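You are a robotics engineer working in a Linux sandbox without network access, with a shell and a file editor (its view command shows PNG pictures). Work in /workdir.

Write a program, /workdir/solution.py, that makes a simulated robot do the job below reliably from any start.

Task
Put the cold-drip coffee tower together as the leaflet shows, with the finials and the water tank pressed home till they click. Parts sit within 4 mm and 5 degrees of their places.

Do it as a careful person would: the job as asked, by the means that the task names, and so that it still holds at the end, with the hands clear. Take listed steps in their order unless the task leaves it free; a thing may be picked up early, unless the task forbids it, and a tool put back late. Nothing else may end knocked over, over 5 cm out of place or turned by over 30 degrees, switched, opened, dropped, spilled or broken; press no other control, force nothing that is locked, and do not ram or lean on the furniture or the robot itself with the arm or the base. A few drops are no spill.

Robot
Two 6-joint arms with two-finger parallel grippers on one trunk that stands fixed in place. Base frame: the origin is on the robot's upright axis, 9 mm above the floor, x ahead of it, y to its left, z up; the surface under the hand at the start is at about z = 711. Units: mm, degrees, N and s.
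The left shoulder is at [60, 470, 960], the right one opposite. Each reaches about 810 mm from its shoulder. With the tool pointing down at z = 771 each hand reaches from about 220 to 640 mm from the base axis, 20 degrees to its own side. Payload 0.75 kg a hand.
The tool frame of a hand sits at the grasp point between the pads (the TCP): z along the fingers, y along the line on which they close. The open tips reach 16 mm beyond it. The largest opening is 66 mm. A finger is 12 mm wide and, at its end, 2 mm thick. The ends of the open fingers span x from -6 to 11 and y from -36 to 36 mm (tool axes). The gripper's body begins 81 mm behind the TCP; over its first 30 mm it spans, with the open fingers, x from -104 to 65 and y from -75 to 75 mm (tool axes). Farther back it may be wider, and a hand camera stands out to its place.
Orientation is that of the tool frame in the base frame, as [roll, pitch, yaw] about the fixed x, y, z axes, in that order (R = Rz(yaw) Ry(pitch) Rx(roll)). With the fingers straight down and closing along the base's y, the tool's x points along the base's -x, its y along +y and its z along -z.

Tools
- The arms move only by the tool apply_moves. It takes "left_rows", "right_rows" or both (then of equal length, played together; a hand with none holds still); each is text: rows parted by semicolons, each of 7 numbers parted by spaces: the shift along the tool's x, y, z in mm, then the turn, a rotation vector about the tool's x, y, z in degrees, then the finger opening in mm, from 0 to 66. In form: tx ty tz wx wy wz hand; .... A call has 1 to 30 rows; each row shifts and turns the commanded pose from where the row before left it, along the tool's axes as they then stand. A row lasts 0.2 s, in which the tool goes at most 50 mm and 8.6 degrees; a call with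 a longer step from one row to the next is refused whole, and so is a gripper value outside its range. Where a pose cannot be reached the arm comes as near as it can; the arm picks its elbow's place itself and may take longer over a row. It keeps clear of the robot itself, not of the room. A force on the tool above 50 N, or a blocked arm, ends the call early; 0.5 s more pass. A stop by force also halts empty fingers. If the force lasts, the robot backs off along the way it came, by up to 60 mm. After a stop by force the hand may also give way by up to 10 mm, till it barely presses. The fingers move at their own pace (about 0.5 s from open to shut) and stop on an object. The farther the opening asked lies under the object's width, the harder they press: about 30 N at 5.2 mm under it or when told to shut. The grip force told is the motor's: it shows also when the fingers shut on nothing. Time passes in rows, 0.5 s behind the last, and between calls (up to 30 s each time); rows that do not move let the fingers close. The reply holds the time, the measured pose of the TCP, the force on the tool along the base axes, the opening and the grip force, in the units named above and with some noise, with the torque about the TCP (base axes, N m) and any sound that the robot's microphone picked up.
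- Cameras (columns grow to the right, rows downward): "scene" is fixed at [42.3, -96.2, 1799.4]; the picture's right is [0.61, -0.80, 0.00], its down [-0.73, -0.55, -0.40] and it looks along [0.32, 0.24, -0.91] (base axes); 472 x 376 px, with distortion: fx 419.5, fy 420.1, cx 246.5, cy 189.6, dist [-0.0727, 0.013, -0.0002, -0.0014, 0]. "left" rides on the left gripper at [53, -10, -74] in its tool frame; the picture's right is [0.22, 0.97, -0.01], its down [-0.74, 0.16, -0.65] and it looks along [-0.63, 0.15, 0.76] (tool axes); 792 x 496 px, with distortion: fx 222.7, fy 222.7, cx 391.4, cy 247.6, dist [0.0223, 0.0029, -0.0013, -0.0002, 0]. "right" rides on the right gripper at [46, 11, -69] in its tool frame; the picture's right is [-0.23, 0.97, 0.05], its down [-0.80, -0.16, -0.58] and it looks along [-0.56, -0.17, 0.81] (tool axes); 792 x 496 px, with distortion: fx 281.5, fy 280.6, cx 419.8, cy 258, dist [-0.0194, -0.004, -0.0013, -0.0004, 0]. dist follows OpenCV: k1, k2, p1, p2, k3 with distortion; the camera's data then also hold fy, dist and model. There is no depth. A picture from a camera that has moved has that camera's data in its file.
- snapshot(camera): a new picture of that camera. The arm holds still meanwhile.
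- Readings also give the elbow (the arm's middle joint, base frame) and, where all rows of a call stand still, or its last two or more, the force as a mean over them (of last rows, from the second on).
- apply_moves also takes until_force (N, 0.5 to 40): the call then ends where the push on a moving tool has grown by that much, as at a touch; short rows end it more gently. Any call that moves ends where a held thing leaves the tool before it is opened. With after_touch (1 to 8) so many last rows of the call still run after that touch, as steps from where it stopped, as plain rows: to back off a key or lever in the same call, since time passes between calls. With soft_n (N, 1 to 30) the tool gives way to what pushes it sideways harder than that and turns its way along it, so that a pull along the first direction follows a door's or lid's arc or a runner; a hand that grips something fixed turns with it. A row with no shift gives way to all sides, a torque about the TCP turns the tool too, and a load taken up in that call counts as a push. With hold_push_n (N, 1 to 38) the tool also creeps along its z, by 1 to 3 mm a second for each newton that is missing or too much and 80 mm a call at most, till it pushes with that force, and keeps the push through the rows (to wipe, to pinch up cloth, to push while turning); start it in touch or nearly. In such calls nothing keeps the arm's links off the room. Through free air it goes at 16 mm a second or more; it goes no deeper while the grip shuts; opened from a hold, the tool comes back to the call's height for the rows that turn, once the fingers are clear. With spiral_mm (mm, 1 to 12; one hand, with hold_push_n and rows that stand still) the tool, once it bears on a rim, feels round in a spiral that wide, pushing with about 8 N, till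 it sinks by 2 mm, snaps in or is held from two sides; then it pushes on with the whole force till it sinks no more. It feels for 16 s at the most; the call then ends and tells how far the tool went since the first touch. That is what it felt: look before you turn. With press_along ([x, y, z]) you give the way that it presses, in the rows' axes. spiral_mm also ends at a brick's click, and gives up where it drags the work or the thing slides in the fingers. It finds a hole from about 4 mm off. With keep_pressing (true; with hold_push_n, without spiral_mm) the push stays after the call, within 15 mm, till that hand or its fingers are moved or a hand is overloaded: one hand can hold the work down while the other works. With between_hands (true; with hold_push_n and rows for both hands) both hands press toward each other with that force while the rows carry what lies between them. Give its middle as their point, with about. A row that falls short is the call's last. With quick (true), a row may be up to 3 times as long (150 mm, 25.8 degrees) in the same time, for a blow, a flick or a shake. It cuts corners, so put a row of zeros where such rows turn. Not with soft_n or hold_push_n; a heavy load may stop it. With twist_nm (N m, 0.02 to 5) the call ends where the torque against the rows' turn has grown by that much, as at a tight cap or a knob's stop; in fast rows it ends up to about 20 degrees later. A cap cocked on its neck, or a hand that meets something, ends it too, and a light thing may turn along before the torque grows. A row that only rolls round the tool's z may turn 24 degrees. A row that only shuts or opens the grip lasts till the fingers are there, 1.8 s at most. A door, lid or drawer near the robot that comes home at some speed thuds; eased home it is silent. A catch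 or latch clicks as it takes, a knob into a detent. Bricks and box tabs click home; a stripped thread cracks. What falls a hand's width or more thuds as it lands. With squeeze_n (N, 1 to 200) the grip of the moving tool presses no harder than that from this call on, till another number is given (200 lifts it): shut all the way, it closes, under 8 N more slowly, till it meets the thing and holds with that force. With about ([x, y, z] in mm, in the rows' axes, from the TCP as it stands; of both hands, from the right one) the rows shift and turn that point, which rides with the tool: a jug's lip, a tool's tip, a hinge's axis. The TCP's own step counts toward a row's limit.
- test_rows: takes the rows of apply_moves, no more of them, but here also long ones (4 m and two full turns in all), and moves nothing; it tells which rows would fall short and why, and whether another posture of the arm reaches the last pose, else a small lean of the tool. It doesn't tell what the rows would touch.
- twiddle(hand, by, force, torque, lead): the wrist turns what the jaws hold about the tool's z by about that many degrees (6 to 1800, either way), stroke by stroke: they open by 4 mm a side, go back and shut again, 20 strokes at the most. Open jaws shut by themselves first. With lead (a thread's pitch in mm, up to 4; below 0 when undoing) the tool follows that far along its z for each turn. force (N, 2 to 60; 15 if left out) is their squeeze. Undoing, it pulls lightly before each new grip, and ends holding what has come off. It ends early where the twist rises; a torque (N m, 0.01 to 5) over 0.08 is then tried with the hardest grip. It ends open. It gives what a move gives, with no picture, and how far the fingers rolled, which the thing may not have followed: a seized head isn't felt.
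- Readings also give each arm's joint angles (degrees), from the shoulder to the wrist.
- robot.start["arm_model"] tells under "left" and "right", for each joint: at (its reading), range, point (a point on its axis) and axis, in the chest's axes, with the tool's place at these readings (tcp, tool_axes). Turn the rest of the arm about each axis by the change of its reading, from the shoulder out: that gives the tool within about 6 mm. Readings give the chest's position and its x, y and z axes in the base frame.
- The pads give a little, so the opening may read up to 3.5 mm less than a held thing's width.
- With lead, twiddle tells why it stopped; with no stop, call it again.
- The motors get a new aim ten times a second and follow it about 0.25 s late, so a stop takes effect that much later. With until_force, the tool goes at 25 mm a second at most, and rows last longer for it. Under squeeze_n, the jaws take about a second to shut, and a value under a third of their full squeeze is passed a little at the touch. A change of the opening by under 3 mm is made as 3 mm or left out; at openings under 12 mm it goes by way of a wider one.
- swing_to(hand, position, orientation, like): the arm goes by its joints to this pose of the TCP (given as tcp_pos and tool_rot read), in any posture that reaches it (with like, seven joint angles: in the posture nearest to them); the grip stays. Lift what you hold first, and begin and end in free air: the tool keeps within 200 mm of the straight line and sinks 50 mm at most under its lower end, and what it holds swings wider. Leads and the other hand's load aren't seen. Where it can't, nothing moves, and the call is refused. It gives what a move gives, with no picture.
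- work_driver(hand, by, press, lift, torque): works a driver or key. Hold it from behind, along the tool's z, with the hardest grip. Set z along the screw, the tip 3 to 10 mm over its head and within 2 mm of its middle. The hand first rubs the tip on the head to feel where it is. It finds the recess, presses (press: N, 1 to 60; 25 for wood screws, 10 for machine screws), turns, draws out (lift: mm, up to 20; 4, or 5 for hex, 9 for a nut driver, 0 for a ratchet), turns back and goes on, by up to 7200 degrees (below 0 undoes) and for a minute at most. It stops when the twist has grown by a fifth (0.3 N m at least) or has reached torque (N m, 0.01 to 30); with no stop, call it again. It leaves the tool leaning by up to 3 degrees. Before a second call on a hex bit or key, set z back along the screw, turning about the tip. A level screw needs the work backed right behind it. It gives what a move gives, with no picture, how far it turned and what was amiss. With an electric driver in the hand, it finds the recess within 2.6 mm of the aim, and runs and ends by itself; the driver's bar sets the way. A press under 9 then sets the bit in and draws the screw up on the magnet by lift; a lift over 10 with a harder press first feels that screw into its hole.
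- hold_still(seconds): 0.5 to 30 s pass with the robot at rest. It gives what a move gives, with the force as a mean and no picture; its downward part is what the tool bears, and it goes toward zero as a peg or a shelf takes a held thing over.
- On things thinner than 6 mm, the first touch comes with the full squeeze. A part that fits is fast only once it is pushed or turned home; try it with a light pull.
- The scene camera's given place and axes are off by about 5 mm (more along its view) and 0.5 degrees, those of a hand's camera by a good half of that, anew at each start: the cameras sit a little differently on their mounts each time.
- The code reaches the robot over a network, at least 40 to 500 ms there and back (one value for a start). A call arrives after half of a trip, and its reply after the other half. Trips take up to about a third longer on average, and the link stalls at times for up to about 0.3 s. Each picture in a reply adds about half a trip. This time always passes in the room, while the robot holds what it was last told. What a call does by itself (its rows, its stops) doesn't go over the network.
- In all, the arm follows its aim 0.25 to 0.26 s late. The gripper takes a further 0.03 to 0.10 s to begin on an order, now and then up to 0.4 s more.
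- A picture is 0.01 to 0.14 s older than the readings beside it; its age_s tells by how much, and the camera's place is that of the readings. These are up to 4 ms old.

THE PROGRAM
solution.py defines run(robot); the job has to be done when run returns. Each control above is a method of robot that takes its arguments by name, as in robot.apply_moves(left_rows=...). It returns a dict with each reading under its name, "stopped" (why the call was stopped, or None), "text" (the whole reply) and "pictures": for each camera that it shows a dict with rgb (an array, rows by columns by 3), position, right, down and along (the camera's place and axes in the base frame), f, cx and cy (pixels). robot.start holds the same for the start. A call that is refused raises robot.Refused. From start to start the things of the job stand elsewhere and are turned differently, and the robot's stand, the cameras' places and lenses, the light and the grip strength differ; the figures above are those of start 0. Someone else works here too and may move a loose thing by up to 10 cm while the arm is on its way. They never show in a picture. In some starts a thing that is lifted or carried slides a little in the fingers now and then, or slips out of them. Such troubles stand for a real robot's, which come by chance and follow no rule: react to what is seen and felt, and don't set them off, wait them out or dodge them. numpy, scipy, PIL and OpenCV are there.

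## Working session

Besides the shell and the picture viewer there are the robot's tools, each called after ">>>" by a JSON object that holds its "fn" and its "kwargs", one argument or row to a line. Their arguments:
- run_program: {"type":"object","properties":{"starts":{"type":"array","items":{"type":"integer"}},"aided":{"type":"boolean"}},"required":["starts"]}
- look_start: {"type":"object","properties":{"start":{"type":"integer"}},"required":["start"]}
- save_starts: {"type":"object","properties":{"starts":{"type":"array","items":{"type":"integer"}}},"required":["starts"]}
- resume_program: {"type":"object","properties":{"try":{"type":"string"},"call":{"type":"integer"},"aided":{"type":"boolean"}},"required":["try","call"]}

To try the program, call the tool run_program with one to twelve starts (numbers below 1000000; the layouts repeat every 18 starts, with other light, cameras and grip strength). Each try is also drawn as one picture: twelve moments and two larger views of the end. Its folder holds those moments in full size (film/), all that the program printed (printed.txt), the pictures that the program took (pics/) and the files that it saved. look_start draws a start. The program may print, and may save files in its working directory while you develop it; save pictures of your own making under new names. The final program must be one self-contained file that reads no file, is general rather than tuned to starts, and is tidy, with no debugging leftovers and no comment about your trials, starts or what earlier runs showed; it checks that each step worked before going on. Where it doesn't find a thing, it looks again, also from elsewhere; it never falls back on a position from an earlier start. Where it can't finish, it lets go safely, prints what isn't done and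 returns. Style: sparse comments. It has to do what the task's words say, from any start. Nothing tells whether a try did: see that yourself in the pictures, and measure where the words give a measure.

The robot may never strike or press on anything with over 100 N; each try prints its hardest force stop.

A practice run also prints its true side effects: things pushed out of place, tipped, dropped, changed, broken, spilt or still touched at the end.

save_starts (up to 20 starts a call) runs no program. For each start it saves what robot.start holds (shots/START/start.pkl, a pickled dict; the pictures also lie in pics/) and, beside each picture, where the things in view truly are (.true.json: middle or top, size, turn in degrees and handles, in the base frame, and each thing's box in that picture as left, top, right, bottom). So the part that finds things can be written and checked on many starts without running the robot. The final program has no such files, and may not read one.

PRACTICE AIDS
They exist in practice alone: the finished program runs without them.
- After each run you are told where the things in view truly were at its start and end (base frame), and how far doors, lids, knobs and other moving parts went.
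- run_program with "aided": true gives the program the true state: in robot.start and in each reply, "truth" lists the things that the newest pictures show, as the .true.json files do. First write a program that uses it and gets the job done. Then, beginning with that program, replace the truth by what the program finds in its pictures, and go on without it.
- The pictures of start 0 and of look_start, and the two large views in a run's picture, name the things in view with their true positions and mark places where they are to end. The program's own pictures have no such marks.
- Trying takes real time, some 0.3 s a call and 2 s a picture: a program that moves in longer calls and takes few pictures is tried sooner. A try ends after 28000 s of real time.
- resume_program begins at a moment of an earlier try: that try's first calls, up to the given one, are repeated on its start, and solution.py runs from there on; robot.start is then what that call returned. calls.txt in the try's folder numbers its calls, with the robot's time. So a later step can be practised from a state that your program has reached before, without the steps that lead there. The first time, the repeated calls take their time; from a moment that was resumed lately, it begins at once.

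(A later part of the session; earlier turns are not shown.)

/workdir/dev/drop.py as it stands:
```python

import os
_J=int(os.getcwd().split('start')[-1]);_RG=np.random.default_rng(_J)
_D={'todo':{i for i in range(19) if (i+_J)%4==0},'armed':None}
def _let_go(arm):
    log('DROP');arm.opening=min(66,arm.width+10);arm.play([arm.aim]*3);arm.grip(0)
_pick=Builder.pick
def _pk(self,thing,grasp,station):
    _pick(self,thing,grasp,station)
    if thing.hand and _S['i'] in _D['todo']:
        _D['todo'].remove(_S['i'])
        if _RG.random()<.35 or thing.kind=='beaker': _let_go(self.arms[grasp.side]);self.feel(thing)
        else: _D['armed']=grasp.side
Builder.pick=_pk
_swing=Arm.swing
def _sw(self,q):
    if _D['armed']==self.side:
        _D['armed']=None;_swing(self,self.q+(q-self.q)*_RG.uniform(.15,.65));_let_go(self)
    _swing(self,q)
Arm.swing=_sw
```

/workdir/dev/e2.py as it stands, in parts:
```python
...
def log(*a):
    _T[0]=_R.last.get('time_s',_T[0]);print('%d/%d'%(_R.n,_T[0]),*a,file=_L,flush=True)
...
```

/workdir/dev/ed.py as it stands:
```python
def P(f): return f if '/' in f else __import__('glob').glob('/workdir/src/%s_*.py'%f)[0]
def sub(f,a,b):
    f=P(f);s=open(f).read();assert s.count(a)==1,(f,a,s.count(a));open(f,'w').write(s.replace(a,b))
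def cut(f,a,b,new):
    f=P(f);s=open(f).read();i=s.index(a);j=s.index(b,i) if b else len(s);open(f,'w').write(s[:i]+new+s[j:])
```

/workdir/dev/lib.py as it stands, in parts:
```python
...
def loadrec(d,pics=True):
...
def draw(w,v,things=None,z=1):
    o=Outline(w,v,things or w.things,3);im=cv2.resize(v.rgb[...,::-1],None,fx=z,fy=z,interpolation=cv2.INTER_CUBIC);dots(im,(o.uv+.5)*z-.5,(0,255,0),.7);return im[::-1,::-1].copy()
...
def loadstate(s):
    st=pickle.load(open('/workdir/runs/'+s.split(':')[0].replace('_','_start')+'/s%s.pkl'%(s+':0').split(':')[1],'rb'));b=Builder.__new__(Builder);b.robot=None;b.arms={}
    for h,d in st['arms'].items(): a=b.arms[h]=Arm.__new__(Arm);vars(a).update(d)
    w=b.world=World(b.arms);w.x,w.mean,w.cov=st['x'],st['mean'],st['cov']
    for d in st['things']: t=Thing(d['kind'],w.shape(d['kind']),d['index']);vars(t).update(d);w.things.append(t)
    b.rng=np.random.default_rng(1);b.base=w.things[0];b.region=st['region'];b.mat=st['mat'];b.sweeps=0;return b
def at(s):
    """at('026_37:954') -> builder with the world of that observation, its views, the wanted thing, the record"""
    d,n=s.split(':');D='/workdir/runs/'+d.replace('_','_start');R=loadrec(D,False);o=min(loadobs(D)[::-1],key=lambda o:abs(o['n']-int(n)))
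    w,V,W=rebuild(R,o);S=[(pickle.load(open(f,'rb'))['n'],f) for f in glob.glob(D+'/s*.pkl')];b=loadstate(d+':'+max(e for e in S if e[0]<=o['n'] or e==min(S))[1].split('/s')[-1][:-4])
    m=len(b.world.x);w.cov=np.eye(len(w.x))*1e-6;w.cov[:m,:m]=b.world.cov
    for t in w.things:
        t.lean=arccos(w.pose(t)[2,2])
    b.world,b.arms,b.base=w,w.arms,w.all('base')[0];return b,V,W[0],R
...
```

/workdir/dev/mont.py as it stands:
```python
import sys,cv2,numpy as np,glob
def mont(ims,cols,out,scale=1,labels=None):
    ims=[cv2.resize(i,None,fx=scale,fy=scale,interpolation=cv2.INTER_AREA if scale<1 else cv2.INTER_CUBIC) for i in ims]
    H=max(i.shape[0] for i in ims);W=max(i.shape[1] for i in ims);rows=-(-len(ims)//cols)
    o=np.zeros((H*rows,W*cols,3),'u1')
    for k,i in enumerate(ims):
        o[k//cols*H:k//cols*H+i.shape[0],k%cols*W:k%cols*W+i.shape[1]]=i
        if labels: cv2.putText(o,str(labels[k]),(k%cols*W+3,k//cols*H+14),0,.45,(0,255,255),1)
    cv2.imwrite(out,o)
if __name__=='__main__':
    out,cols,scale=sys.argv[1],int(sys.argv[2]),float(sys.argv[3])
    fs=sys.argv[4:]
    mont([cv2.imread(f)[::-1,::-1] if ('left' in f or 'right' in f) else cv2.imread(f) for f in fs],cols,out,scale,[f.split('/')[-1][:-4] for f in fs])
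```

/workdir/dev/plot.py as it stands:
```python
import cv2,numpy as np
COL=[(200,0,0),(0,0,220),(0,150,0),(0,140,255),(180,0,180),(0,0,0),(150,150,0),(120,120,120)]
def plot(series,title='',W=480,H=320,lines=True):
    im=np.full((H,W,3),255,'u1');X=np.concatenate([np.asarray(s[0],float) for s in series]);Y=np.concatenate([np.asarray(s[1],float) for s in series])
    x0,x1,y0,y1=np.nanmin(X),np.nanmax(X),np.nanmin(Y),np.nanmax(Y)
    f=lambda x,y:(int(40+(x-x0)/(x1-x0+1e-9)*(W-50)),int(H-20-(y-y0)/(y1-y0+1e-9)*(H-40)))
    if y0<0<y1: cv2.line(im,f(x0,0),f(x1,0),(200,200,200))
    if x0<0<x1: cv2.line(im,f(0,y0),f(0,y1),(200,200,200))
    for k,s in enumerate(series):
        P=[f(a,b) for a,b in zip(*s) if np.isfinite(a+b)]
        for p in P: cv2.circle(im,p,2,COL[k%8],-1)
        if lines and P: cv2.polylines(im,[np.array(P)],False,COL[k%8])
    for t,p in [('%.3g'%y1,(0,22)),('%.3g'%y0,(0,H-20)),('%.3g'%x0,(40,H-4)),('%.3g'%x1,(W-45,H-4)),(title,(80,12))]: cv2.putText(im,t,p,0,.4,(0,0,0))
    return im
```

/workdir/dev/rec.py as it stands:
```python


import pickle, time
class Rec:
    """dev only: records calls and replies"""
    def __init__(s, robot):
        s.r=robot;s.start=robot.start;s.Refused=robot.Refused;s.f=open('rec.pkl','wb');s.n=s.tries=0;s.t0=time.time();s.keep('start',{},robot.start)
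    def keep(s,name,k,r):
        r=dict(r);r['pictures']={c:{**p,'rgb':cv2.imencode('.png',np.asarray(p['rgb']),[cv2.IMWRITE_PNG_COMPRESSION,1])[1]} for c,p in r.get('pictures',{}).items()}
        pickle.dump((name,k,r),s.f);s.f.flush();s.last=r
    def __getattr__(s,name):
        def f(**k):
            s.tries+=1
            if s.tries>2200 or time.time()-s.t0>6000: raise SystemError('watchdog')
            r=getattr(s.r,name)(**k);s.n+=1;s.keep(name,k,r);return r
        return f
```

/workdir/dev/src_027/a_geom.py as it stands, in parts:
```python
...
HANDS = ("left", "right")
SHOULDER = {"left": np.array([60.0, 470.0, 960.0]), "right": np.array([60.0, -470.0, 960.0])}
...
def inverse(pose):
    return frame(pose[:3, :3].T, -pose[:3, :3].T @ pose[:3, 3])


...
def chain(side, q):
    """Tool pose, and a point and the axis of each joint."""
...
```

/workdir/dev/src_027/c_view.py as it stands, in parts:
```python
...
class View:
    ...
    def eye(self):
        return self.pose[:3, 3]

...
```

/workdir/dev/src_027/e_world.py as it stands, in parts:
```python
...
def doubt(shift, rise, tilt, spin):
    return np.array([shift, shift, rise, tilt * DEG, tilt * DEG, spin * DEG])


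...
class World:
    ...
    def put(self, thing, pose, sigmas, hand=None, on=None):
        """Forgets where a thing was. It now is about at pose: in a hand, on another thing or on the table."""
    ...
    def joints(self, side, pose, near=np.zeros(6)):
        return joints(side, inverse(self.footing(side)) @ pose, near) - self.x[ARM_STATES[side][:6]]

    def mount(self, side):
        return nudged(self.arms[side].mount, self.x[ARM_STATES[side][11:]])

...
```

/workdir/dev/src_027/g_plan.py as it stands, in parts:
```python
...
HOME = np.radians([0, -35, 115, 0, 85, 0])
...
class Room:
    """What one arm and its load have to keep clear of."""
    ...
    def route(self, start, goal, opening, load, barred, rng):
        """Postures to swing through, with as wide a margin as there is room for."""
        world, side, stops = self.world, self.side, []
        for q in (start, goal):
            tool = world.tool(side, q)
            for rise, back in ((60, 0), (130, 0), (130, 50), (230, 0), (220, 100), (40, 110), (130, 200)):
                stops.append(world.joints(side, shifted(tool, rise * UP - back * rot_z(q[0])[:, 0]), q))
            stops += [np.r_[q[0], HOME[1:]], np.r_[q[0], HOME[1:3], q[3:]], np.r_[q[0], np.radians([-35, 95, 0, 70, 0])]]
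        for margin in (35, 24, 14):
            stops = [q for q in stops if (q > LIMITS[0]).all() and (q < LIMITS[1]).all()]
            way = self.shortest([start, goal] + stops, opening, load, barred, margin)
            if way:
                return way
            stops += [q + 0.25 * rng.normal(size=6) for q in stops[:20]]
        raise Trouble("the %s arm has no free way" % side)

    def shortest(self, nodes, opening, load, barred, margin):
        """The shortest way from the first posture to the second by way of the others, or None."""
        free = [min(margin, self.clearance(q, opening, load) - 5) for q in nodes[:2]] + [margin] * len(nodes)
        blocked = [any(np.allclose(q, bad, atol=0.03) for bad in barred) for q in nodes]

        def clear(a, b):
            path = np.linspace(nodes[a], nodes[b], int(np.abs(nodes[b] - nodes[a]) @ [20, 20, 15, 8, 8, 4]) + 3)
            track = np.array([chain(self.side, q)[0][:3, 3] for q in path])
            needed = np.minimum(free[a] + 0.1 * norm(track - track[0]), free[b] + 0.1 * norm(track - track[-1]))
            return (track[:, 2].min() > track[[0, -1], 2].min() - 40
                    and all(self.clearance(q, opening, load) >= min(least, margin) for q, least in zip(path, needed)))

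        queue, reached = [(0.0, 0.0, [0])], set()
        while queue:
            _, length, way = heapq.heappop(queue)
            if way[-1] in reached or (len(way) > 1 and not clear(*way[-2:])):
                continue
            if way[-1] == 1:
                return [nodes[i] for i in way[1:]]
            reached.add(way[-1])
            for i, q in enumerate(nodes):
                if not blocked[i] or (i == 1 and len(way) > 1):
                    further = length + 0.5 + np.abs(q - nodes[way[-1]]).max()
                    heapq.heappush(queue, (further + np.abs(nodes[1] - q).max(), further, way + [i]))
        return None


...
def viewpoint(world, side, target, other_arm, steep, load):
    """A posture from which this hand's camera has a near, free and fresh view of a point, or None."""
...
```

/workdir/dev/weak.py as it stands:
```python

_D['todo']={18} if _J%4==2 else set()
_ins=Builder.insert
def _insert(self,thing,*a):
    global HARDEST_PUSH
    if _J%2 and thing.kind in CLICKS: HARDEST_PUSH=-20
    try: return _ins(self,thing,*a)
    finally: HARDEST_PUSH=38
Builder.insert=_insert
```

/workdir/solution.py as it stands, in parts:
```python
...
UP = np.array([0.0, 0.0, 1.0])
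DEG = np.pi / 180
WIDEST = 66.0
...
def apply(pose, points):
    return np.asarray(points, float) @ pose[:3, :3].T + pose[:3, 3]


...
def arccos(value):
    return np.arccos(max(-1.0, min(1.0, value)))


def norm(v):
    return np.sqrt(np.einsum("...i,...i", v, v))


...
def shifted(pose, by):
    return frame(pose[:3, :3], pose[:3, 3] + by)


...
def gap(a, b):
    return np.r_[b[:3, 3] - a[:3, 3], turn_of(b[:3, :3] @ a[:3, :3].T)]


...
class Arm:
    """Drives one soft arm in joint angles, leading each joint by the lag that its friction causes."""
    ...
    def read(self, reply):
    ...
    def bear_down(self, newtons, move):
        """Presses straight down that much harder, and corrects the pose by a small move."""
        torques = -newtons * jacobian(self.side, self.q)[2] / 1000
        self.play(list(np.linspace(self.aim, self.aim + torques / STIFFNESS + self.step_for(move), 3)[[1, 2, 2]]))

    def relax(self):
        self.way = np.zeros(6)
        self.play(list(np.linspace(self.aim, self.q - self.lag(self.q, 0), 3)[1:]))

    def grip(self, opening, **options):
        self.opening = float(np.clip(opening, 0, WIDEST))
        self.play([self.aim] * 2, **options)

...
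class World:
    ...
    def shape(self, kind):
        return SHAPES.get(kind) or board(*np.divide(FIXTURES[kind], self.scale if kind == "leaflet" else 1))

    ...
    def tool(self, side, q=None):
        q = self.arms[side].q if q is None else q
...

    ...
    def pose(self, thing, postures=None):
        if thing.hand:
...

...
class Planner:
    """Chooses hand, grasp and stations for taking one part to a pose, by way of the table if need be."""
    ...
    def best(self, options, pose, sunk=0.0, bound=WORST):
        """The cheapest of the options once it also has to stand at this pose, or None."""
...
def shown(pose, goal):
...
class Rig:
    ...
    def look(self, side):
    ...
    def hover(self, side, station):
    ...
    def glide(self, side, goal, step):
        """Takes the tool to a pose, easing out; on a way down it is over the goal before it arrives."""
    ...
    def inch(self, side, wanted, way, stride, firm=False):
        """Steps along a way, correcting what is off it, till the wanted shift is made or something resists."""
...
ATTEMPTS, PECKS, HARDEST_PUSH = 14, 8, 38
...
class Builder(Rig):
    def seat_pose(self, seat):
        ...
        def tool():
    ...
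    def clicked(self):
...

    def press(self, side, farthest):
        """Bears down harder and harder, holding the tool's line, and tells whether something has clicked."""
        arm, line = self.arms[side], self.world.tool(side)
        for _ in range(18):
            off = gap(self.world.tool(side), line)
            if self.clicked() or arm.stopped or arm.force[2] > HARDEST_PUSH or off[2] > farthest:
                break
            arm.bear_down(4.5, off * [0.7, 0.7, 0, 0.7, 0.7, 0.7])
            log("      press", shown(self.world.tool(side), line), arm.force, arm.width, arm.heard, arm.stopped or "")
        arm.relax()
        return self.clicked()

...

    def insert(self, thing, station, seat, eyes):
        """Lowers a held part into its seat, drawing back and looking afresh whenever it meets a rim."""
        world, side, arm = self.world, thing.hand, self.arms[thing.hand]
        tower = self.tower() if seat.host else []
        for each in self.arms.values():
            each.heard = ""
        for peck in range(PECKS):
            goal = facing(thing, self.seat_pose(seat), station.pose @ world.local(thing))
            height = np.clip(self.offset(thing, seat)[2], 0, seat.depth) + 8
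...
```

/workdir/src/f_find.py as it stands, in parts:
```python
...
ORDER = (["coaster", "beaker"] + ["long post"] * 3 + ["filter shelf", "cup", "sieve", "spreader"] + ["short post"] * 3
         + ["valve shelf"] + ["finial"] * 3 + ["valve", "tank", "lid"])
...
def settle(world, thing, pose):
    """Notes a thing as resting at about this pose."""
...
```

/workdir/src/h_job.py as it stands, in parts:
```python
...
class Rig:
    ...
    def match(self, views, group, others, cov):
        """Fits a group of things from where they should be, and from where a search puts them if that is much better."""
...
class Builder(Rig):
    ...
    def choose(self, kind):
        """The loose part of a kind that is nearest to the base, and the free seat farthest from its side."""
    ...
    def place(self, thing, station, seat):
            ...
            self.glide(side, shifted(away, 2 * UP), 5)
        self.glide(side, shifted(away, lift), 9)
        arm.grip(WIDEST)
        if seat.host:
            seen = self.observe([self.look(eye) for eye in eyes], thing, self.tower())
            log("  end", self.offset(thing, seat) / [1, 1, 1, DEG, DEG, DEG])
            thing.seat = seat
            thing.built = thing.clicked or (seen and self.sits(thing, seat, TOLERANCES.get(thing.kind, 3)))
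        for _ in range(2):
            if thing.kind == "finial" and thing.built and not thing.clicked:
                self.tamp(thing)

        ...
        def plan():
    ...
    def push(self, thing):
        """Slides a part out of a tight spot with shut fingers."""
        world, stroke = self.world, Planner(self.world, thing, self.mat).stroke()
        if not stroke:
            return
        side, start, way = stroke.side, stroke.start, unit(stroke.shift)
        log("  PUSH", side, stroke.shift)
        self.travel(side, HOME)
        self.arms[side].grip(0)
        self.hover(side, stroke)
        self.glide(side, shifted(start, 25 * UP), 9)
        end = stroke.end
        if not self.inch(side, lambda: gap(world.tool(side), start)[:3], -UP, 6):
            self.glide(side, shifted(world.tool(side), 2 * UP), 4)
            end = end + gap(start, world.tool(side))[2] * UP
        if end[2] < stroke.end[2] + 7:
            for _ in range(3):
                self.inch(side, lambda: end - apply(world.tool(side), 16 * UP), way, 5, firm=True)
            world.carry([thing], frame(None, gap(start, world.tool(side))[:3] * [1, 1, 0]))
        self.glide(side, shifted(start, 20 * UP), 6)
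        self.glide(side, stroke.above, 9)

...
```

View /workdir/runs/028_start60/film.png

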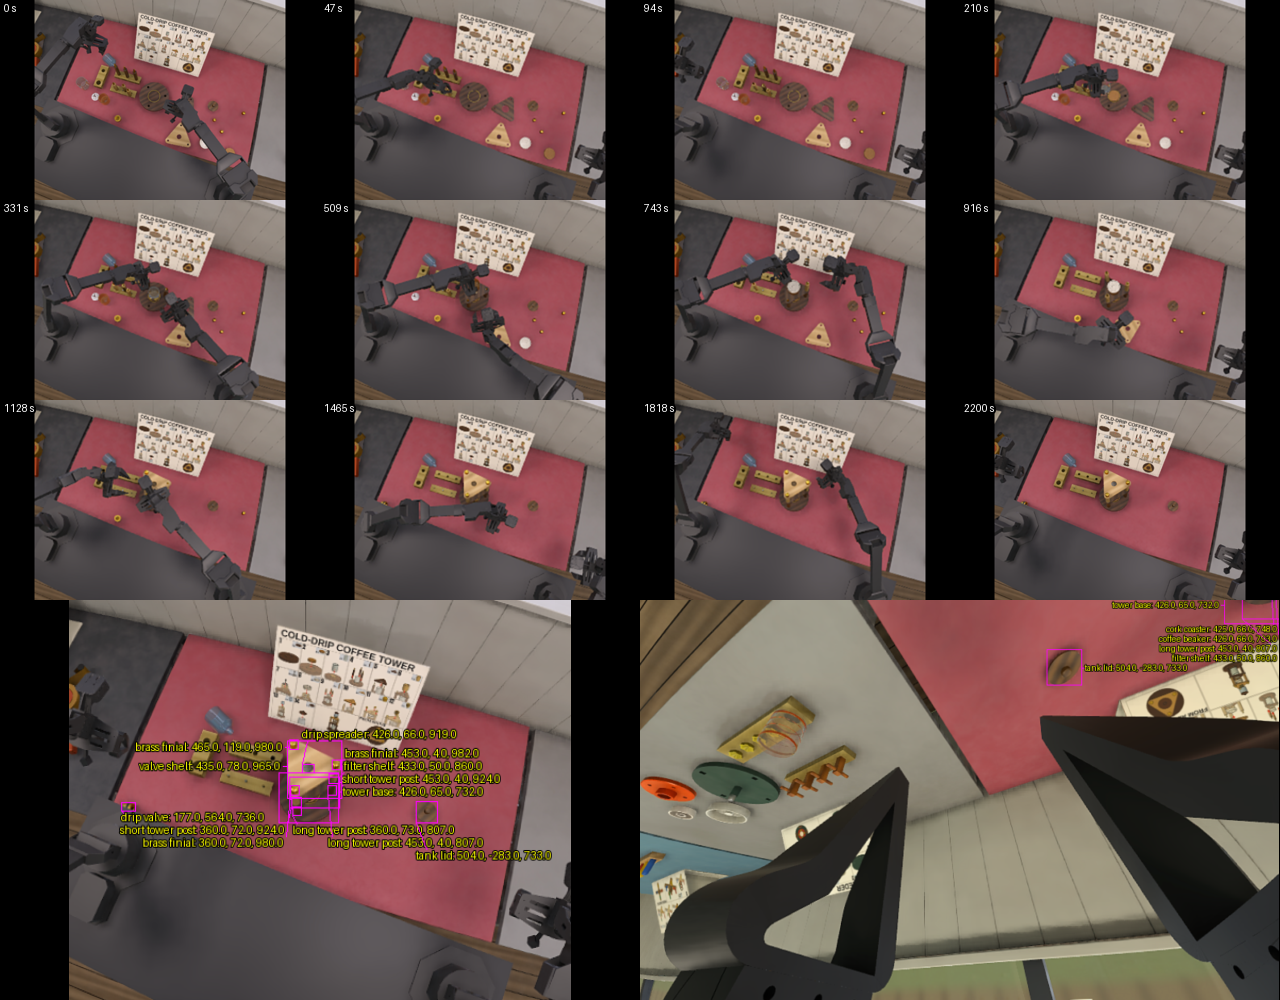

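```bash
cd /workdir; cat > /tmp/e.py <<'EOF'
exec(open('/workdir/dev/ed.py').read())
cut('h','    def press(self, side, farthest):','    def insert(','''    def press(self, side, farthest, sway=0.0):
        """Bears down harder and harder, holding the tool's line or rocking about it; tells whether something clicked."""
        arm, line = self.arms[side], self.world.tool(side)
        for step in range(18):
            off = gap(self.world.tool(side), line)
            if self.clicked() or arm.stopped or off[2] > farthest or (arm.force[2] > HARDEST_PUSH - 2 and not sway):
                break
            off[:3] += line[:3, 0] * sway * (-1) ** step * (step > 6)
            arm.bear_down(min(4.5, (HARDEST_PUSH - arm.force[2]) / 2), off * [0.7, 0.7, 0, 0.7, 0.7, 0.7])
            log("      press", shown(self.world.tool(side), line), arm.force, arm.width, arm.heard, arm.stopped or "")
        arm.relax()
        return self.clicked()

    def tamp(self, thing):
        """Presses a finial home with both fingertips on its top, since it only clicks while it stands straight."""
        world, planner = self.world, Planner(self.world, thing, self.mat)
        upright = [option._replace(cost=20 * arccos(-option.grasp.pose[2, 2])) for option in planner.bare]
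        option = planner.best(upright, self.seat_pose(thing.seat))
        if not option:
            return
        side, station, tips = option.grasp.side, option.stations[0], 17 * UP
        top = apply(self.seat_pose(thing.seat), thing.shape.height * world.scale * UP)
        log("  TAMP", side, arccos(-station.pose[2, 2]) / DEG, station.pose[:3, 0])
        self.hover(side, station)
        self.arms[side].grip(0.85 * thing.shape.radius * world.scale)
        self.glide(side, shifted(station.pose, top + 10 * UP - apply(station.pose, tips)), 6)
        self.inch(side, lambda: top - UP - apply(world.tool(side), tips), -UP, 3)
        thing.clicked = self.press(side, 8, 2.5)
        self.glide(side, station.above, 9)
        self.arms[side].grip(WIDEST)

''')
EOF
python3 /tmp/e.py; cat > dev/tampx.py <<'EOF'

_prs=Builder.press
def _press(self,side,far,sway=0):
    if sway: self.look(side)
    return _prs(self,side,far,sway)
Builder.press=_press
_bd=Arm.bear_down
def _bear(self,*a):
    _bd(self,*a)
    for t in _R.last.get('truth',[]):
        if 'finial' in t['name'] and norm(t['centre']-self.pose[:3,3])<45: log('        true',t['centre'],t['tilt'])
Arm.bear_down=_bear
_adv2=Builder.advance
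def _advance2(self,kind):
    if kind=='valve': raise SystemError('end')
    _adv2(self,kind)
Builder.advance=_advance2
EOF
echo /workdir/runs/028_start57/s13.pkl > dev/resume.txt; python3 dev/build.py dev/rec.py dev/e2.py dev/drop.py dev/weak.py dev/tampx.py; python3 -m py_compile solution.py; grep -E "^6(1[6-9]|2[01]) " runs/028_start57/calls.txt; grep "saved 13" runs/028_start57/log.txt; cat dev/tr.py dev/map.py dev/tq.py
```

```text
616 851.6 s apply_moves
617 854.3 s apply_moves
618 856.5 s apply_moves
619 856.7 s snapshot
620 857.1 s snapshot
621 861.5 s apply_moves
620/854 saved 13
exec(open('/workdir/dev/lib.py').read())
for s in sys.argv[1:]:
    b,V,t,R=at(s);w=b.world;t0=time.time()
    P=Planner(w,t,b.mat);o=P.best(P.bare,w.pose(t))
    print(s,t.kind,o and (round(o.cost,1),o.grasp.side,round(arccos(-o.grasp.pose[2,2])/DEG),round(norm(gap(o.grasp.pose,o.stations[0].grip)[3:])/DEG)),'%.1f s'%(time.time()-t0))
    if not o: k=P.stroke();print('  ',k and (k.side,k.shift),'%.1f s'%(time.time()-t0))
exec(open("/workdir/dev/lib.py").read())
ims=[]
for s in sys.argv[1:]:
    if '_' in s:
        st=pickle.load(open('/workdir/runs/'+s.split(':')[0].replace('_','_start')+'/s%s.pkl'%(s+':0').split(':')[1],'rb'));w=World({});w.x=st['x']
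        for d in st['things']: t=Thing(d['kind'],w.shape(d['kind']),d['index']);vars(t).update(d);w.things.append(t)
    else: w=pickle.load(open(f'/tmp/w{s}.pkl','rb')).world
    im=np.zeros((220,420,3),'u1');im[-1]=im[:,-1]=90
    for t in w.things:
        c=w.cloud(t);dots(im,np.c_[210-(c[:,1]-50)/3,270-c[:,0]/3],(0,255,255) if t.kind=='finial' else (0,160,255) if t.kind=='valve' else (160,160,160) if t.kind in SHAPES else (255,100,0),.3)
    ims.append(im)
mont(ims,3,'/workdir/v/a.png',1,sys.argv[1:])
"""tq.py state kind n : can parts lying at random places near things be planned?"""
exec(open("/workdir/dev/lib.py").read())
def random_pose(b,t,rng,rest,near):
    w=b.world;others=cKDTree(np.vstack([w.cloud(u) for u in w.things if u is not t]));W=Resting(w,t.shape,rest)
    def P(r): return frame(*[a[0] for a in W.poses(r[None])])
    def d(r): return -1 if overlaps_others(P(r)) else others.query(apply(P(r),t.shape.cloud*w.scale))[0].min()
    def overlaps_others(p):
        c=apply(p,t.shape.cloud*w.scale);return any(u.shape.distance(unapply(w.pose(u),c)/w.scale).min()<.5 for u in w.things if u is not t)
    while 1:
        r=np.r_[near+rng.normal(size=2)*70,rng.uniform(-3.14,3.14),0,0,0]
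        if r[0]<220 or d(r)<2: continue
        step=np.r_[rot_z(r[2])[:2,1]*rng.choice([-2,2]),0,0,0,0]
        for _ in range(rng.integers(30)):
            if d(r+step)<0: break
            r=r+step
        return P(r),d(r)
if __name__=='__main__':
  for a in sys.argv[2:]:
    s,kind=a.split('/');rng=np.random.default_rng(3);out=[];t0=time.time()
    for i in range(int(sys.argv[1])):
        b=loadstate(s);w=b.world;th,seat=b.choose(kind);rests=[r for r in th.shape.rests() if r[0]] or th.shape.rests()
        pose,d=random_pose(b,th,rng,rests[i%len(rests)],(w.pose(th)[:2,3]+w.pose(b.base)[:2,3])/2);settle(w,th,pose);txt='%d@%.0f'%(rests[i%len(rests)][0]/DEG,d)
        for k in range(5):
            try: o,via=Planner(w,th,b.mat).plan(b.seat_pose(seat),seat.depth,b.rng)
            except Trouble:
                st=hasattr(Planner,'stroke') and Planner(w,th,b.mat).stroke()
                if st: txt+=' PUSH%.0f'%norm(st.shift);settle(w,th,shifted(w.pose(th),st.shift));continue
                txt+=' NOPLAN%s'%w.cloud(th).mean(0)[:2].round();break
            txt+=' %s%d%s%s:%.0f'%(o.grasp.side[0],round(arccos(-o.grasp.pose[2,2])/DEG),'u'*int(o.grasp.pose[2,0]>.01),'' if o.grasp.usual else 'p' if o.grasp.width<10 else 'x',o.cost)
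            if via is None: break
            settle(w,th,landing(w,th,via));txt+='>%d'%(arccos(via[2,2])/DEG)
        out.append(txt)
    print(a,'%.0fs'%(time.time()-t0),' | '.join(out),flush=True)
```

```bash
cd /workdir; export OMP_NUM_THREADS=1 OPENBLAS_NUM_THREADS=1; cat > /tmp/t.py <<'EOF'
exec(open('/workdir/dev/lib.py').read())
b,V,t,R=at('028_60:1143');w=b.world
print([(v.side,v.eye.round()) for v in V])
ims=[draw(w,v,[t]) for v in V]
b2,V2,t2,R=at('028_60:1019')
ims+=[draw(b2.world,v,[t2]) for v in V2]
mont(ims[:4],2,'/workdir/v/a.png',1)
EOF
python3 /tmp/t.py
```

```text
[('left', array([225., 243., 939.])), ('left', array([114., 245., 939.]))]
```

View /workdir/v/a.png

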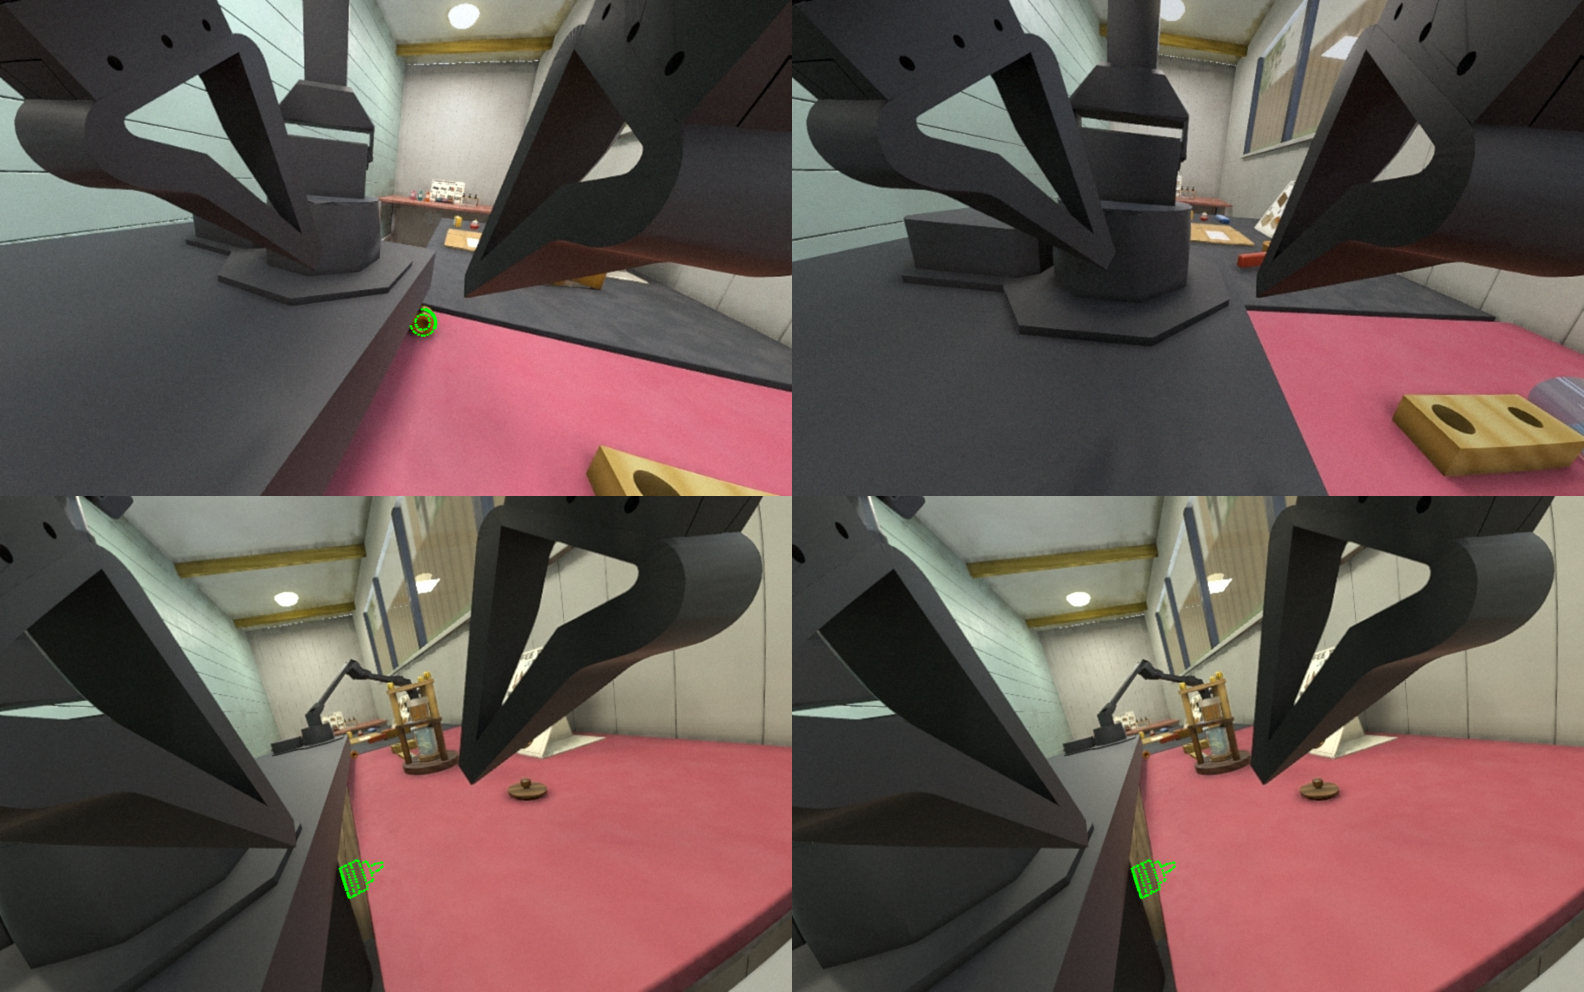

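>>> {"fn": "resume_program", "kwargs": {
  "try": "028_start57",
  "call": 618,
  "aided": true
}}

```text
start 57: the program ran to its end; ended at 1147 s after 197 calls; force stops 0; side effects: none; picture: runs/029_start57/film.png
truly, at the start (base frame, mm): tower base middle [347.0, 1.0, 723.0], turned -151.0 degrees; cork coaster middle [360.0, -335.0, 716.0], turned 19.0 degrees; coffee beaker middle [273.0, 275.0, 747.0], turned -26.0 degrees; long tower post middle [502.0, 263.0, 797.0], turned -95.0 degrees; short tower post middle [403.0, 165.0, 777.0], turned -95.0 degrees; long tower post middle [497.0, 210.0, 797.0], turned -95.0 degrees; short tower post middle [398.0, 228.0, 777.0], turned -105.0 degrees; long tower post middle [493.0, 157.0, 797.0], turned -95.0 degrees; short tower post middle [422.0, 258.0, 777.0], turned -98.0 degrees; filter shelf middle [228.0, -188.0, 715.0], turned -87.0 degrees; valve shelf middle [403.0, -213.0, 715.0], turned -109.0 degrees; grounds cup middle [556.0, 129.0, 744.0], turned 151.0 degrees; steel sieve middle [284.0, 377.0, 732.0], turned -37.0 degrees; drip spreader middle [209.0, -396.0, 719.0], turned 21.0 degrees; drip valve middle [495.0, 431.0, 727.0], turned -8.0 degrees; tank lid middle [455.0, -316.0, 725.0], turned 56.0 degrees
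truly, at the end (base frame, mm): tower base middle [343.0, 2.0, 723.0], turned -151.0 degrees; cork coaster middle [344.0, 2.0, 739.0], turned 157.0 degrees; coffee beaker middle [344.0, 2.0, 782.0], turned 64.0 degrees; long tower post middle [280.0, 3.0, 794.0], turned 176.0 degrees; short tower post middle [375.0, -53.0, 906.0], turned -157.0 degrees; long tower post middle [376.0, 57.0, 794.0], turned -171.0 degrees; short tower post middle [376.0, 57.0, 906.0], turned 179.0 degrees; long tower post middle [374.0, -53.0, 794.0], turned -155.0 degrees; short tower post middle [280.0, 3.0, 906.0], turned 172.0 degrees; filter shelf middle [352.0, -11.0, 845.0], turned -151.0 degrees; valve shelf middle [351.0, -11.0, 945.0], turned -151.0 degrees; grounds cup middle [345.0, 3.0, 865.0], turned 120.0 degrees; drip valve middle [495.0, 431.0, 727.0], turned -8.0 degrees; tank lid middle [455.0, -316.0, 725.0], turned 56.0 degrees; brass finial middle [375.0, -53.0, 960.0], turned 172.0 degrees; brass finial middle [280.0, 3.0, 960.0], turned -35.0 degrees
15 crash
```

```bash
cd /workdir; grep -A24 TAMP runs/029_start57/log.txt | grep -E "TAMP|press|true|inch" | cut -c1-110 | sed 's/  */ /g'
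```

```text
40/919 TAMP right 0.0 [-0.3 -1. 0. ]
47/936 inch [ 0.2 0.9 -7.5] step 3.0 owed 0.0 [3.9 4.8 0.8] 
48/937 inch [-0.6 0.5 -3.3] step 3.0 owed -1.2 [-2.7 -5. -1.7] 
49/938 inch [-0.3 -0.5 -1.5] step 2.2 owed 0.4 [1.9 1.8 6.5] 
50/939 inch [-0.1 0. -1.3] step 1.8 owed 1.8 [5.8 6.7 0.8] 
51/940 inch [ 0.3 0.3 -1.3] step 1.6 owed 2.8 [4.1 5. 2.3] 
52/942 inch [-0.3 -0.4 -1.4] step 1.6 owed 3.7 [-3.5 -5.5 5. ] 
54/943 press [ 0.1 0.3 -0.2 0.1 -0.1 -0. ] [-2. -2.6 10.4] 7.5 
55/945 press [ 0.1 0.5 -0.4 0.2 -0.2 0.1] [ 1.1 0. 19.8] 7.5 
56/946 press [-0.3 0.5 -0.5 0.2 -0. 0.1] [ 3.9 2.9 24. ] 7.5 
57/947 press [-1. -1.4 -0.2 -0.3 0.2 0. ] [-0.8 -2.6 23. ] 7.5 
58/949 press [-0.7 -1.2 -1.2 -0.2 0.2 -0. ] [-1.8 -4. 25. ] 7.5 heard: snap 
70/972 inch [ 0.4 0.9 -15.4] step 6.0 owed -1.5 [-3.1 0.9 2.3] 
71/973 inch [-0.1 -0.7 -9.2] step 6.0 owed -0.2 [-3.6 -0.3 2.2] 
72/974 inch [-1.2 -0.5 -4.1] step 4.6 owed -0.5 [-4. 0.3 2.3] 
73/976 inch [ 0.2 -0.4 -1.2] step 2.2 owed -0.6 [-1.1 0.2 1.4] 
103/1010 TAMP left 8.537736462515939e-07 [-0.3 1. -0. ]
109/1026 inch [ -0.4 0.7 -11.9] step 3.0 owed 1.0 [ 5.2 -5.9 2.2] 
110/1027 inch [ 0.5 -0.3 -7.5] step 3.0 owed -0.7 [ 4.8 -5.6 1.8] 
111/1028 inch [-1.5 -0.6 -2.8] step 3.0 owed -1.7 [-1.3 1.1 1.5] 
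112/1029 inch [-1.1 -1.1 -2.8] step 2.2 owed 2.2 [ 4.6 -6. 1.9] 
113/1030 inch [-0.4 -0.3 -2.5] step 2.2 owed 3.4 [ 4.7 -6. 3. ] 
114/1031 inch [ 0.3 0.3 -2.6] step 2.2 owed 4.7 [ 5.7 -5.9 3.4] 
116/1033 press [-1.4 0.5 -0.1 -0.4 -0.2 0.1] [ 5. -4.8 7.2] 8.2 
117/1034 press [-2.8 1.4 0. 0.3 0.1 0. ] [-3.7 5.3 0.5] 8.2 
118/1036 press [-1.8 -0.2 0. 0.1 -0.1 -0. ] [-2.6 3.5 5.2] 8.2 
119/1037 press [-1.7 -0.6 -0.3 -0. -0. -0. ] [-0.9 1.5 10.9] 8.2 
120/1038 press [-1.1 -0. -1. 0.1 0.1 -0. ] [-1.9 1.9 14.9] 8.5 
121/1040 press [-1. -0.1 -1.1 -0. 0.1 -0. ] [ 3.3 -4.5 25.6] 8.5 
122/1041 press [-0.4 0.3 -0.9 0. -0.1 -0. ] [ 1. -1.4 27. ] 8.5 
123/1042 press [-0.6 0.4 -0.9 -0. -0. 0.1] [-2.9 4.9 26. ] 8.5 
124/1044 press [-0.8 0.9 -1.1 0.3 0.2 0.1] [-2.3 4.2 27.6] 8.5 
125/1045 press [-0.5 0.5 -1.2 0.3 0.2 -0.2] [-5.1 6.9 31.5] 8.5 
126/1046 press [ 1.9 0.7 -2. 0. -0.1 -0.1] [ 1.4 -0.1 45. ] 8.2 heard: snap 
173/1107 TAMP left 0.0 [-0.9 0.5 -0. ]
179/1122 inch [-1.3 -1.9 -6.9] step 3.0 owed -4.2 [ 0.2 -1.6 2.6] 
180/1123 inch [-0.1 0.2 -4.3] step 3.0 owed 0.4 [0.1 0.6 2.1] 
181/1125 inch [ 0.5 0.5 -4.1] step 2.2 owed 2.3 [-0.3 0.3 -2.3] 
182/1126 inch [ 0.2 1.2 -2.5] step 2.2 owed 2.2 [ 2.9 -8.1 2.9] 
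183/1127 inch [-0.7 1.2 -2.5] step 2.2 owed 3.7 [ 2.8 -6.6 3.8] 
184/1128 inch [-0.1 -0.1 -2.4] step 2.2 owed 4.7 [ 1.2 -4.5 3.3] 
186/1130 press [ 0.1 0.6 -0.4 0.2 -0. 0. ] [ 1. -0.5 4. ] 8.2 
187/1131 press [-0.2 0.7 -0.5 0.1 0. 0. ] [ 1.2 -2.9 7.5] 8.2 
188/1132 press [-0.4 1.1 -0.6 0.1 0. -0. ] [ 2.4 -5.3 13.6] 8.2 
189/1134 press [-0.8 1.6 -0.7 0.2 0.1 -0. ] [-0.6 1. 12.4] 8.2 
190/1135 press [-0.7 1.4 -0.9 0.1 0.1 -0. ] [ 1. -1.2 15.4] 8.2 
191/1136 press [-0.1 1.6 -1.2 0.1 0. -0. ] [-2.6 3.1 17.8] 8.2 
192/1138 press [ 0.3 1.5 -1.2 0.2 -0.1 0.1] [-0.2 -1.2 23.3] 8.2 
193/1139 press [ 0.5 0.5 -1.2 0.1 -0.1 -0. ] [-2.7 3.8 24.7] 8.2 
194/1141 press [-0.5 -0.4 -1.8 0. 0.2 -0.1] [-0.5 -1. 27.8] 8.2 heard: snap 
```

```bash
cd /workdir; cat > /tmp/e.py <<'EOF'
exec(open('/workdir/dev/ed.py').read())
sub('h','self.press(side, 8, 2.5)','self.press(side, 8, 2)')
sub('h','''        for _ in range(2):
            if thing.kind == "finial"''','''        for _ in range(3):
            if thing.kind == "finial"''')
EOF
python3 /tmp/e.py; cat > /tmp/t.py <<'EOF'
import re,glob,numpy as np,collections
D=collections.defaultdict(list)
for f in sorted(glob.glob('/workdir/runs/0[12]*/log.txt')):
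    cur=None;drop=-99
    for l in open(f):
        m=re.match(r'(\d+)/\d+ +(.*)',l)
        if not m: continue
        n,t=int(m[1]),m[2]
        if t.startswith('DROP'): drop=n
        m=re.match(r'LOST (.*?) \[(.*?)\] (left|right)',t)
        if m:
            if cur: D[cur[0]].append('%s?h%d'%(cur[2],cur[1][2]-720))
            cur=(m[1],np.array(m[2].split(),float),'' if n-drop<12 else 'N')
        if t.startswith('refound'): cur=None
        m=re.match(r'found (.*?) \[(.*?)\]',t)
        if m and cur and m[1]==cur[0]:
            p=np.array(m[2].split(),float);D[cur[0]].append('%sh%d:%d(x%d)'%(cur[2],cur[1][2]-720,np.hypot(*(p-cur[1])[:2]),p[0]));cur=None
    if cur: D[cur[0]].append('%s?h%d'%(cur[2],cur[1][2]-720))
for k,v in D.items(): print(k,' '.join(v))
print(len(glob.glob('/workdir/runs/0[12]*/s18.pkl')),len(glob.glob('/workdir/runs/0[12]*/s*.pkl'))/19)
EOF
python3 /tmp/t.py
```

```text
short post Nh171:2(x325) Nh301:62(x392) Nh224:50(x440) h248:116(x322) h120:170(x247) h249:66(x372) h113:68(x339) h187:28(x392) h166:2(x394) h109:1(x423)
valve Nh187:108(x338) h524:87(x314) h424:494(x178) Nh68:1(x662) h109:2(x668) Nh392:614(x198)
long post N?h132 h352:149(x462) h268:298(x649) h277:134(x527) h134:1(x459) ?h273 h190:141(x521) h353:148(x461) h273:156(x333) h136:2(x461) h254:72(x430) h131:132(x505) h507:111(x463)
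cup Nh82:2(x278) h337:185(x222) Nh88:56(x499) h198:100(x276)
valve shelf Nh31:8(x246) Nh329:274(x323) h173:2(x409) h37:4(x327) h34:1(x325) h368:179(x266) Nh180:12(x276)
sieve Nh54:5(x271) h48:4(x344) Nh39:4(x533) h58:8(x342) h281:280(x676)
finial Nh43:37(x295) h349:156(x515) h370:333(x348) h349:134(x512) h282:13(x561) h307:172(x464) h34:0(x409)
coaster h278:21(x245) h34:0(x465) h34:1(x467) h167:6(x281)
spreader h369:98(x395) h281:195(x450) h282:193(x451) h369:138(x465)
beaker h70:67(x417) h64:4(x272) h61:2(x277)
filter shelf h265:74(x385) h261:10(x253) h31:1(x364)
tank h75:6(x594) h76:11(x567) h441:603(x746) h104:900(x819)
lid h43:0(x414) h57:2(x636)
17 29.94736842105263
```

```bash
cd /workdir; export OMP_NUM_THREADS=1 OPENBLAS_NUM_THREADS=1; cat > /tmp/t.py <<'EOF'
exec(open('/workdir/dev/lib.py').read())
import re
for s in (54,55,56,60):
    R=loadrec('runs/028_start%d'%s,False);out=[]
    for n,(name,k,r) in enumerate(R):
        if name=='swing_to' and r[k['hand']+'_grip_force']>15: out.append('%d'%(r[k['hand']+'_tcp_pos'][2]-720))
        elif name=='hold_still' and out and out[-1]!='|': out.append('|')
    print(s,' '.join(out))
EOF
python3 /tmp/t.py
```

```text
54 46 | 105 73 | 349 132 | 415 170 | 541 168 | 229 380 170 | 276 217 | 365 238 | 401 271 | 368 238 | 540 283 | 305 323 | 359 279 | 540 303 | 440 311 | 103 44 | 368 308 | 308 | 448 320 | 365 | 118 59 | 542 413 |
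55 109 77 | 160 134 | 390 299 169 | 230 | 277 208 | 226 291 232 | 313 267 | 241 | 333 313 | 375 315 | 276 317 | 422 287 | 304 | 300 | 446 317 | 344 | 441 395 |
56 122 85 | 197 137 | 233 | 208 169 | 398 234 | 379 217 | 299 239 | 317 267 | 286 246 | 377 321 | 314 274 | 279 317 | 470 305 | 277 306 | 187 438 308 | 347 306 | 445 315 | 486 356 | 529 399 |
60 183 81 | 232 267 137 | 308 173 | 315 177 | 540 180 | 218 | 226 305 248 | 303 280 | 286 253 | 364 353 294 | 373 333 | 374 335 | 54 | 629 319 | 112 56 | 279 317 | 277 316 | 418 |
```

```bash
cd /workdir; export OMP_NUM_THREADS=1 OPENBLAS_NUM_THREADS=1; cat > dev/troute.py <<'EOF'
exec(open("/workdir/dev/lib.py").read())
for s in sys.argv[1:]:
    b=loadstate(s);w=b.world;out=[];T=0;H=[]
    for t in w.things: t.failed=[]
    for kind in ORDER:
        th,seat=b.choose(kind)
        for k in range(3):
            o,via=Planner(w,th,b.mat).plan(b.seat_pose(seat),seat.depth,b.rng)
            if via is None: break
            settle(w,th,via)
        side=o.grasp.side;a,c=[w.joints(side,st.above,st.q) for st in o.stations];t0=time.time()
        way=[a]+Room(w,side,[th],[HOME]).route(a,c,o.grasp.width,(th.shape,inverse(o.grasp.pose)),[],b.rng);T+=time.time()-t0
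        P=np.array([chain(side,q)[0][:3,3] for p,r in zip(way,way[1:]) for q in np.linspace(p,r,20)]);d=norm(np.diff(P,axis=0));H.append(P[1:,2]@d/d.sum()-720)
        out.append(' '.join('%d'%(chain(side,q)[0][2,3]-720) for q in way[1:]))
        w.put(th,b.seat_pose(seat),doubt(1,1,1,1),on=seat.host);th.built=True
    print(s,'%.0fs mean h %.0f'%(T,np.mean(H)),'|'.join(out),flush=True)
EOF
python3 dev/troute.py 028_54 & python3 dev/troute.py 028_60; wait
cat > /tmp/e.py <<'EOF'
exec(open('/workdir/dev/ed.py').read())
sub('g','''        """The shortest way from the first posture to the second by way of the others, or None."""''','''        """The shortest way from the first posture to the second by way of the others, or None. A load is kept low."""''')
sub('g','''for bad in barred) for q in nodes]
''','''for bad in barred) for q in nodes]
        heights = np.array([chain(self.side, q)[0][2, 3] for q in nodes])
        tolls = 0.5 + bool(load) * ((heights - heights[:2].max()).clip(0) / 50 + (heights - heights[:2].min()).clip(0) / 400)
''')
sub('g','further = length + 0.5 + np.abs','further = length + tolls[i] + np.abs')
EOF
python3 /tmp/e.py; python3 dev/troute.py 028_54 & python3 dev/troute.py 028_60; wait
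```

```text
028_60 7s mean h 277 184 82|234 271 141|317 311 181|317 180|541 182|284 223|227 309 249|304 282|285 252|365 334|364 334|354 334|276 449 320|287 380 320|270 316|279 316|468 338|594 371|453 414
028_54 8s mean h 286 106 73|352 131|399 169|541 168|234 379 172|174 276 216|368 238|303 270|368 238|453 323|306 323|341 323|541 311|439 309|175 440 310|347 307|134 367 327|629 361|541 411
028_60 8s mean h 267 184 82|234 271 141|317 311 181|310 180|379 221 182|284 223|227 309 249|304 282|285 252|365 334|364 334|354 334|116 379 320|287 380 320|270 316|179 316|379 338|379 371|453 414
028_54 7s mean h 265 106 73|262 131|399 169|298 208 168|234 379 172|274 216|209 298 238|303 270|262 238|379 323|306 323|341 323|541 311|104 349 309|275 351 310|275 307|134 367 327|379 361|379 411
```

```bash
cd /workdir; export OMP_NUM_THREADS=1 OPENBLAS_NUM_THREADS=1; cat > /tmp/e.py <<'EOF'
exec(open('/workdir/dev/ed.py').read())
sub('g','''        for q in (start, goal):
            tool = world.tool(side, q)''','''        for share in (0, 1, 0.3, 0.65):
            q = start + share * (goal - start)
            tool = world.tool(side, q)''')
EOF
python3 /tmp/e.py; python3 dev/troute.py 028_54 028_55 & python3 dev/troute.py 028_60 028_58; wait
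```

```text
028_60 15s mean h 251 168 82|164 339 141|308 311 181|236 180|306 305 182|224 223|227 309 249|144 260 282|278 252|334 334|316 334|314 334|356 320|287 359 320|229 316|249 316|379 338|392 371|396 414
028_54 13s mean h 246 106 73|192 172 131|397 169|224 168|295 212 172|104 236 216|229 298 238|303 270|238 238|322 323|304 323|309 323|253 394 311|346 309|105 349 310|275 307|134 365 327|352 361|379 411
028_55 11s mean h 229 98 77|143 135|169|251 271 231|302 170|218 209|228 294 234|259 267|234 239|310 316|299 316|283 317|322 297|272 301|323 300|258 301|408 318|366 348|371 394
028_58 13s mean h 258 163 89|351 144|410 180|237 180|314 221 181|248 223|183 305 245|286 278|259 252|318 327|292 328|316 327|190 441 312|378 313|309 313|363 312|365 329|216 361 364|399 408
```

```bash
cd /workdir; export OMP_NUM_THREADS=1 OPENBLAS_NUM_THREADS=1; grep -n "for share in (0, 1\|tolls\|range(-60, 61, 20)" src/g_plan.py; grep -n "self.press(side, 8\|grid((280" src/h_job.py; cat > /tmp/t.py <<'EOF'
exec(open('/workdir/dev/lib.py').read())
b=loadstate('028_60:16');w=b.world
for a in w.arms.values(): a.q=HOME.copy()
for p in [(178,564,736),(198,-382,736),(190,0,730),(190,300,730),(280,470,720),(450,300,720),(740,400,740),(700,-500,730)]:
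    for side in HANDS:
        if norm((p-SHOULDER[side])[:2])<800:
            out=[];t0=time.time()
            for steep in (60,30):
                q=viewpoint(w,side,np.array(p,float),[HOME],steep,None);out.append(q is not None and (w.tool(side,q)@w.mount(side))[:3,3].round())
            print(p,side,*out,'%.1fs'%(time.time()-t0))
EOF
python3 /tmp/t.py
```

```text
199:        for share in (0, 1, 0.3, 0.65):
218:        tolls = 0.5 + bool(load) * ((heights - heights[:2].max()).clip(0) / 50 + (heights - heights[:2].min()).clip(0) / 400)
237:                    further = length + tolls[i] + np.abs(q - nodes[way[-1]]).max()
376:    for distance, height, swerve in itertools.product((190, 240, 300, 380), (20, 32, 45, 60), range(-60, 61, 20)):
177:                           grid((280, 660), np.add(self.region[1], 110), 170).reshape(-1, 3)[:, :2]])
448:        thing.clicked = self.press(side, 8, 2)
(178, 564, 736) left [226. 245. 937.] [226. 245. 937.] 0.1s
(198, -382, 736) right [ 212. -704.  937.] [ 212. -704.  937.] 0.1s
(190, 0, 730) left [202. 150. 990.] [307. 256. 833.] 0.2s
(190, 0, 730) right [ 202. -150.  990.] [ 315. -127.  795.] 0.2s
(190, 300, 730) left [272. 496. 942.] [288. 535. 889.] 0.1s
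(190, 300, 730) right [155.  91. 942.] [155.  91. 942.] 0.1s
(280, 470, 720) left [146. 703. 989.] [119. 749. 921.] 0.2s
(450, 300, 720) left [381. 365. 885.] [302. 440. 847.] 0.2s
(740, 400, 740) left [610. 367. 874.] [595. 470. 841.] 0.1s
(700, -500, 730) right [ 605. -496.  895.] [ 551. -438.  831.] 0.1s
```

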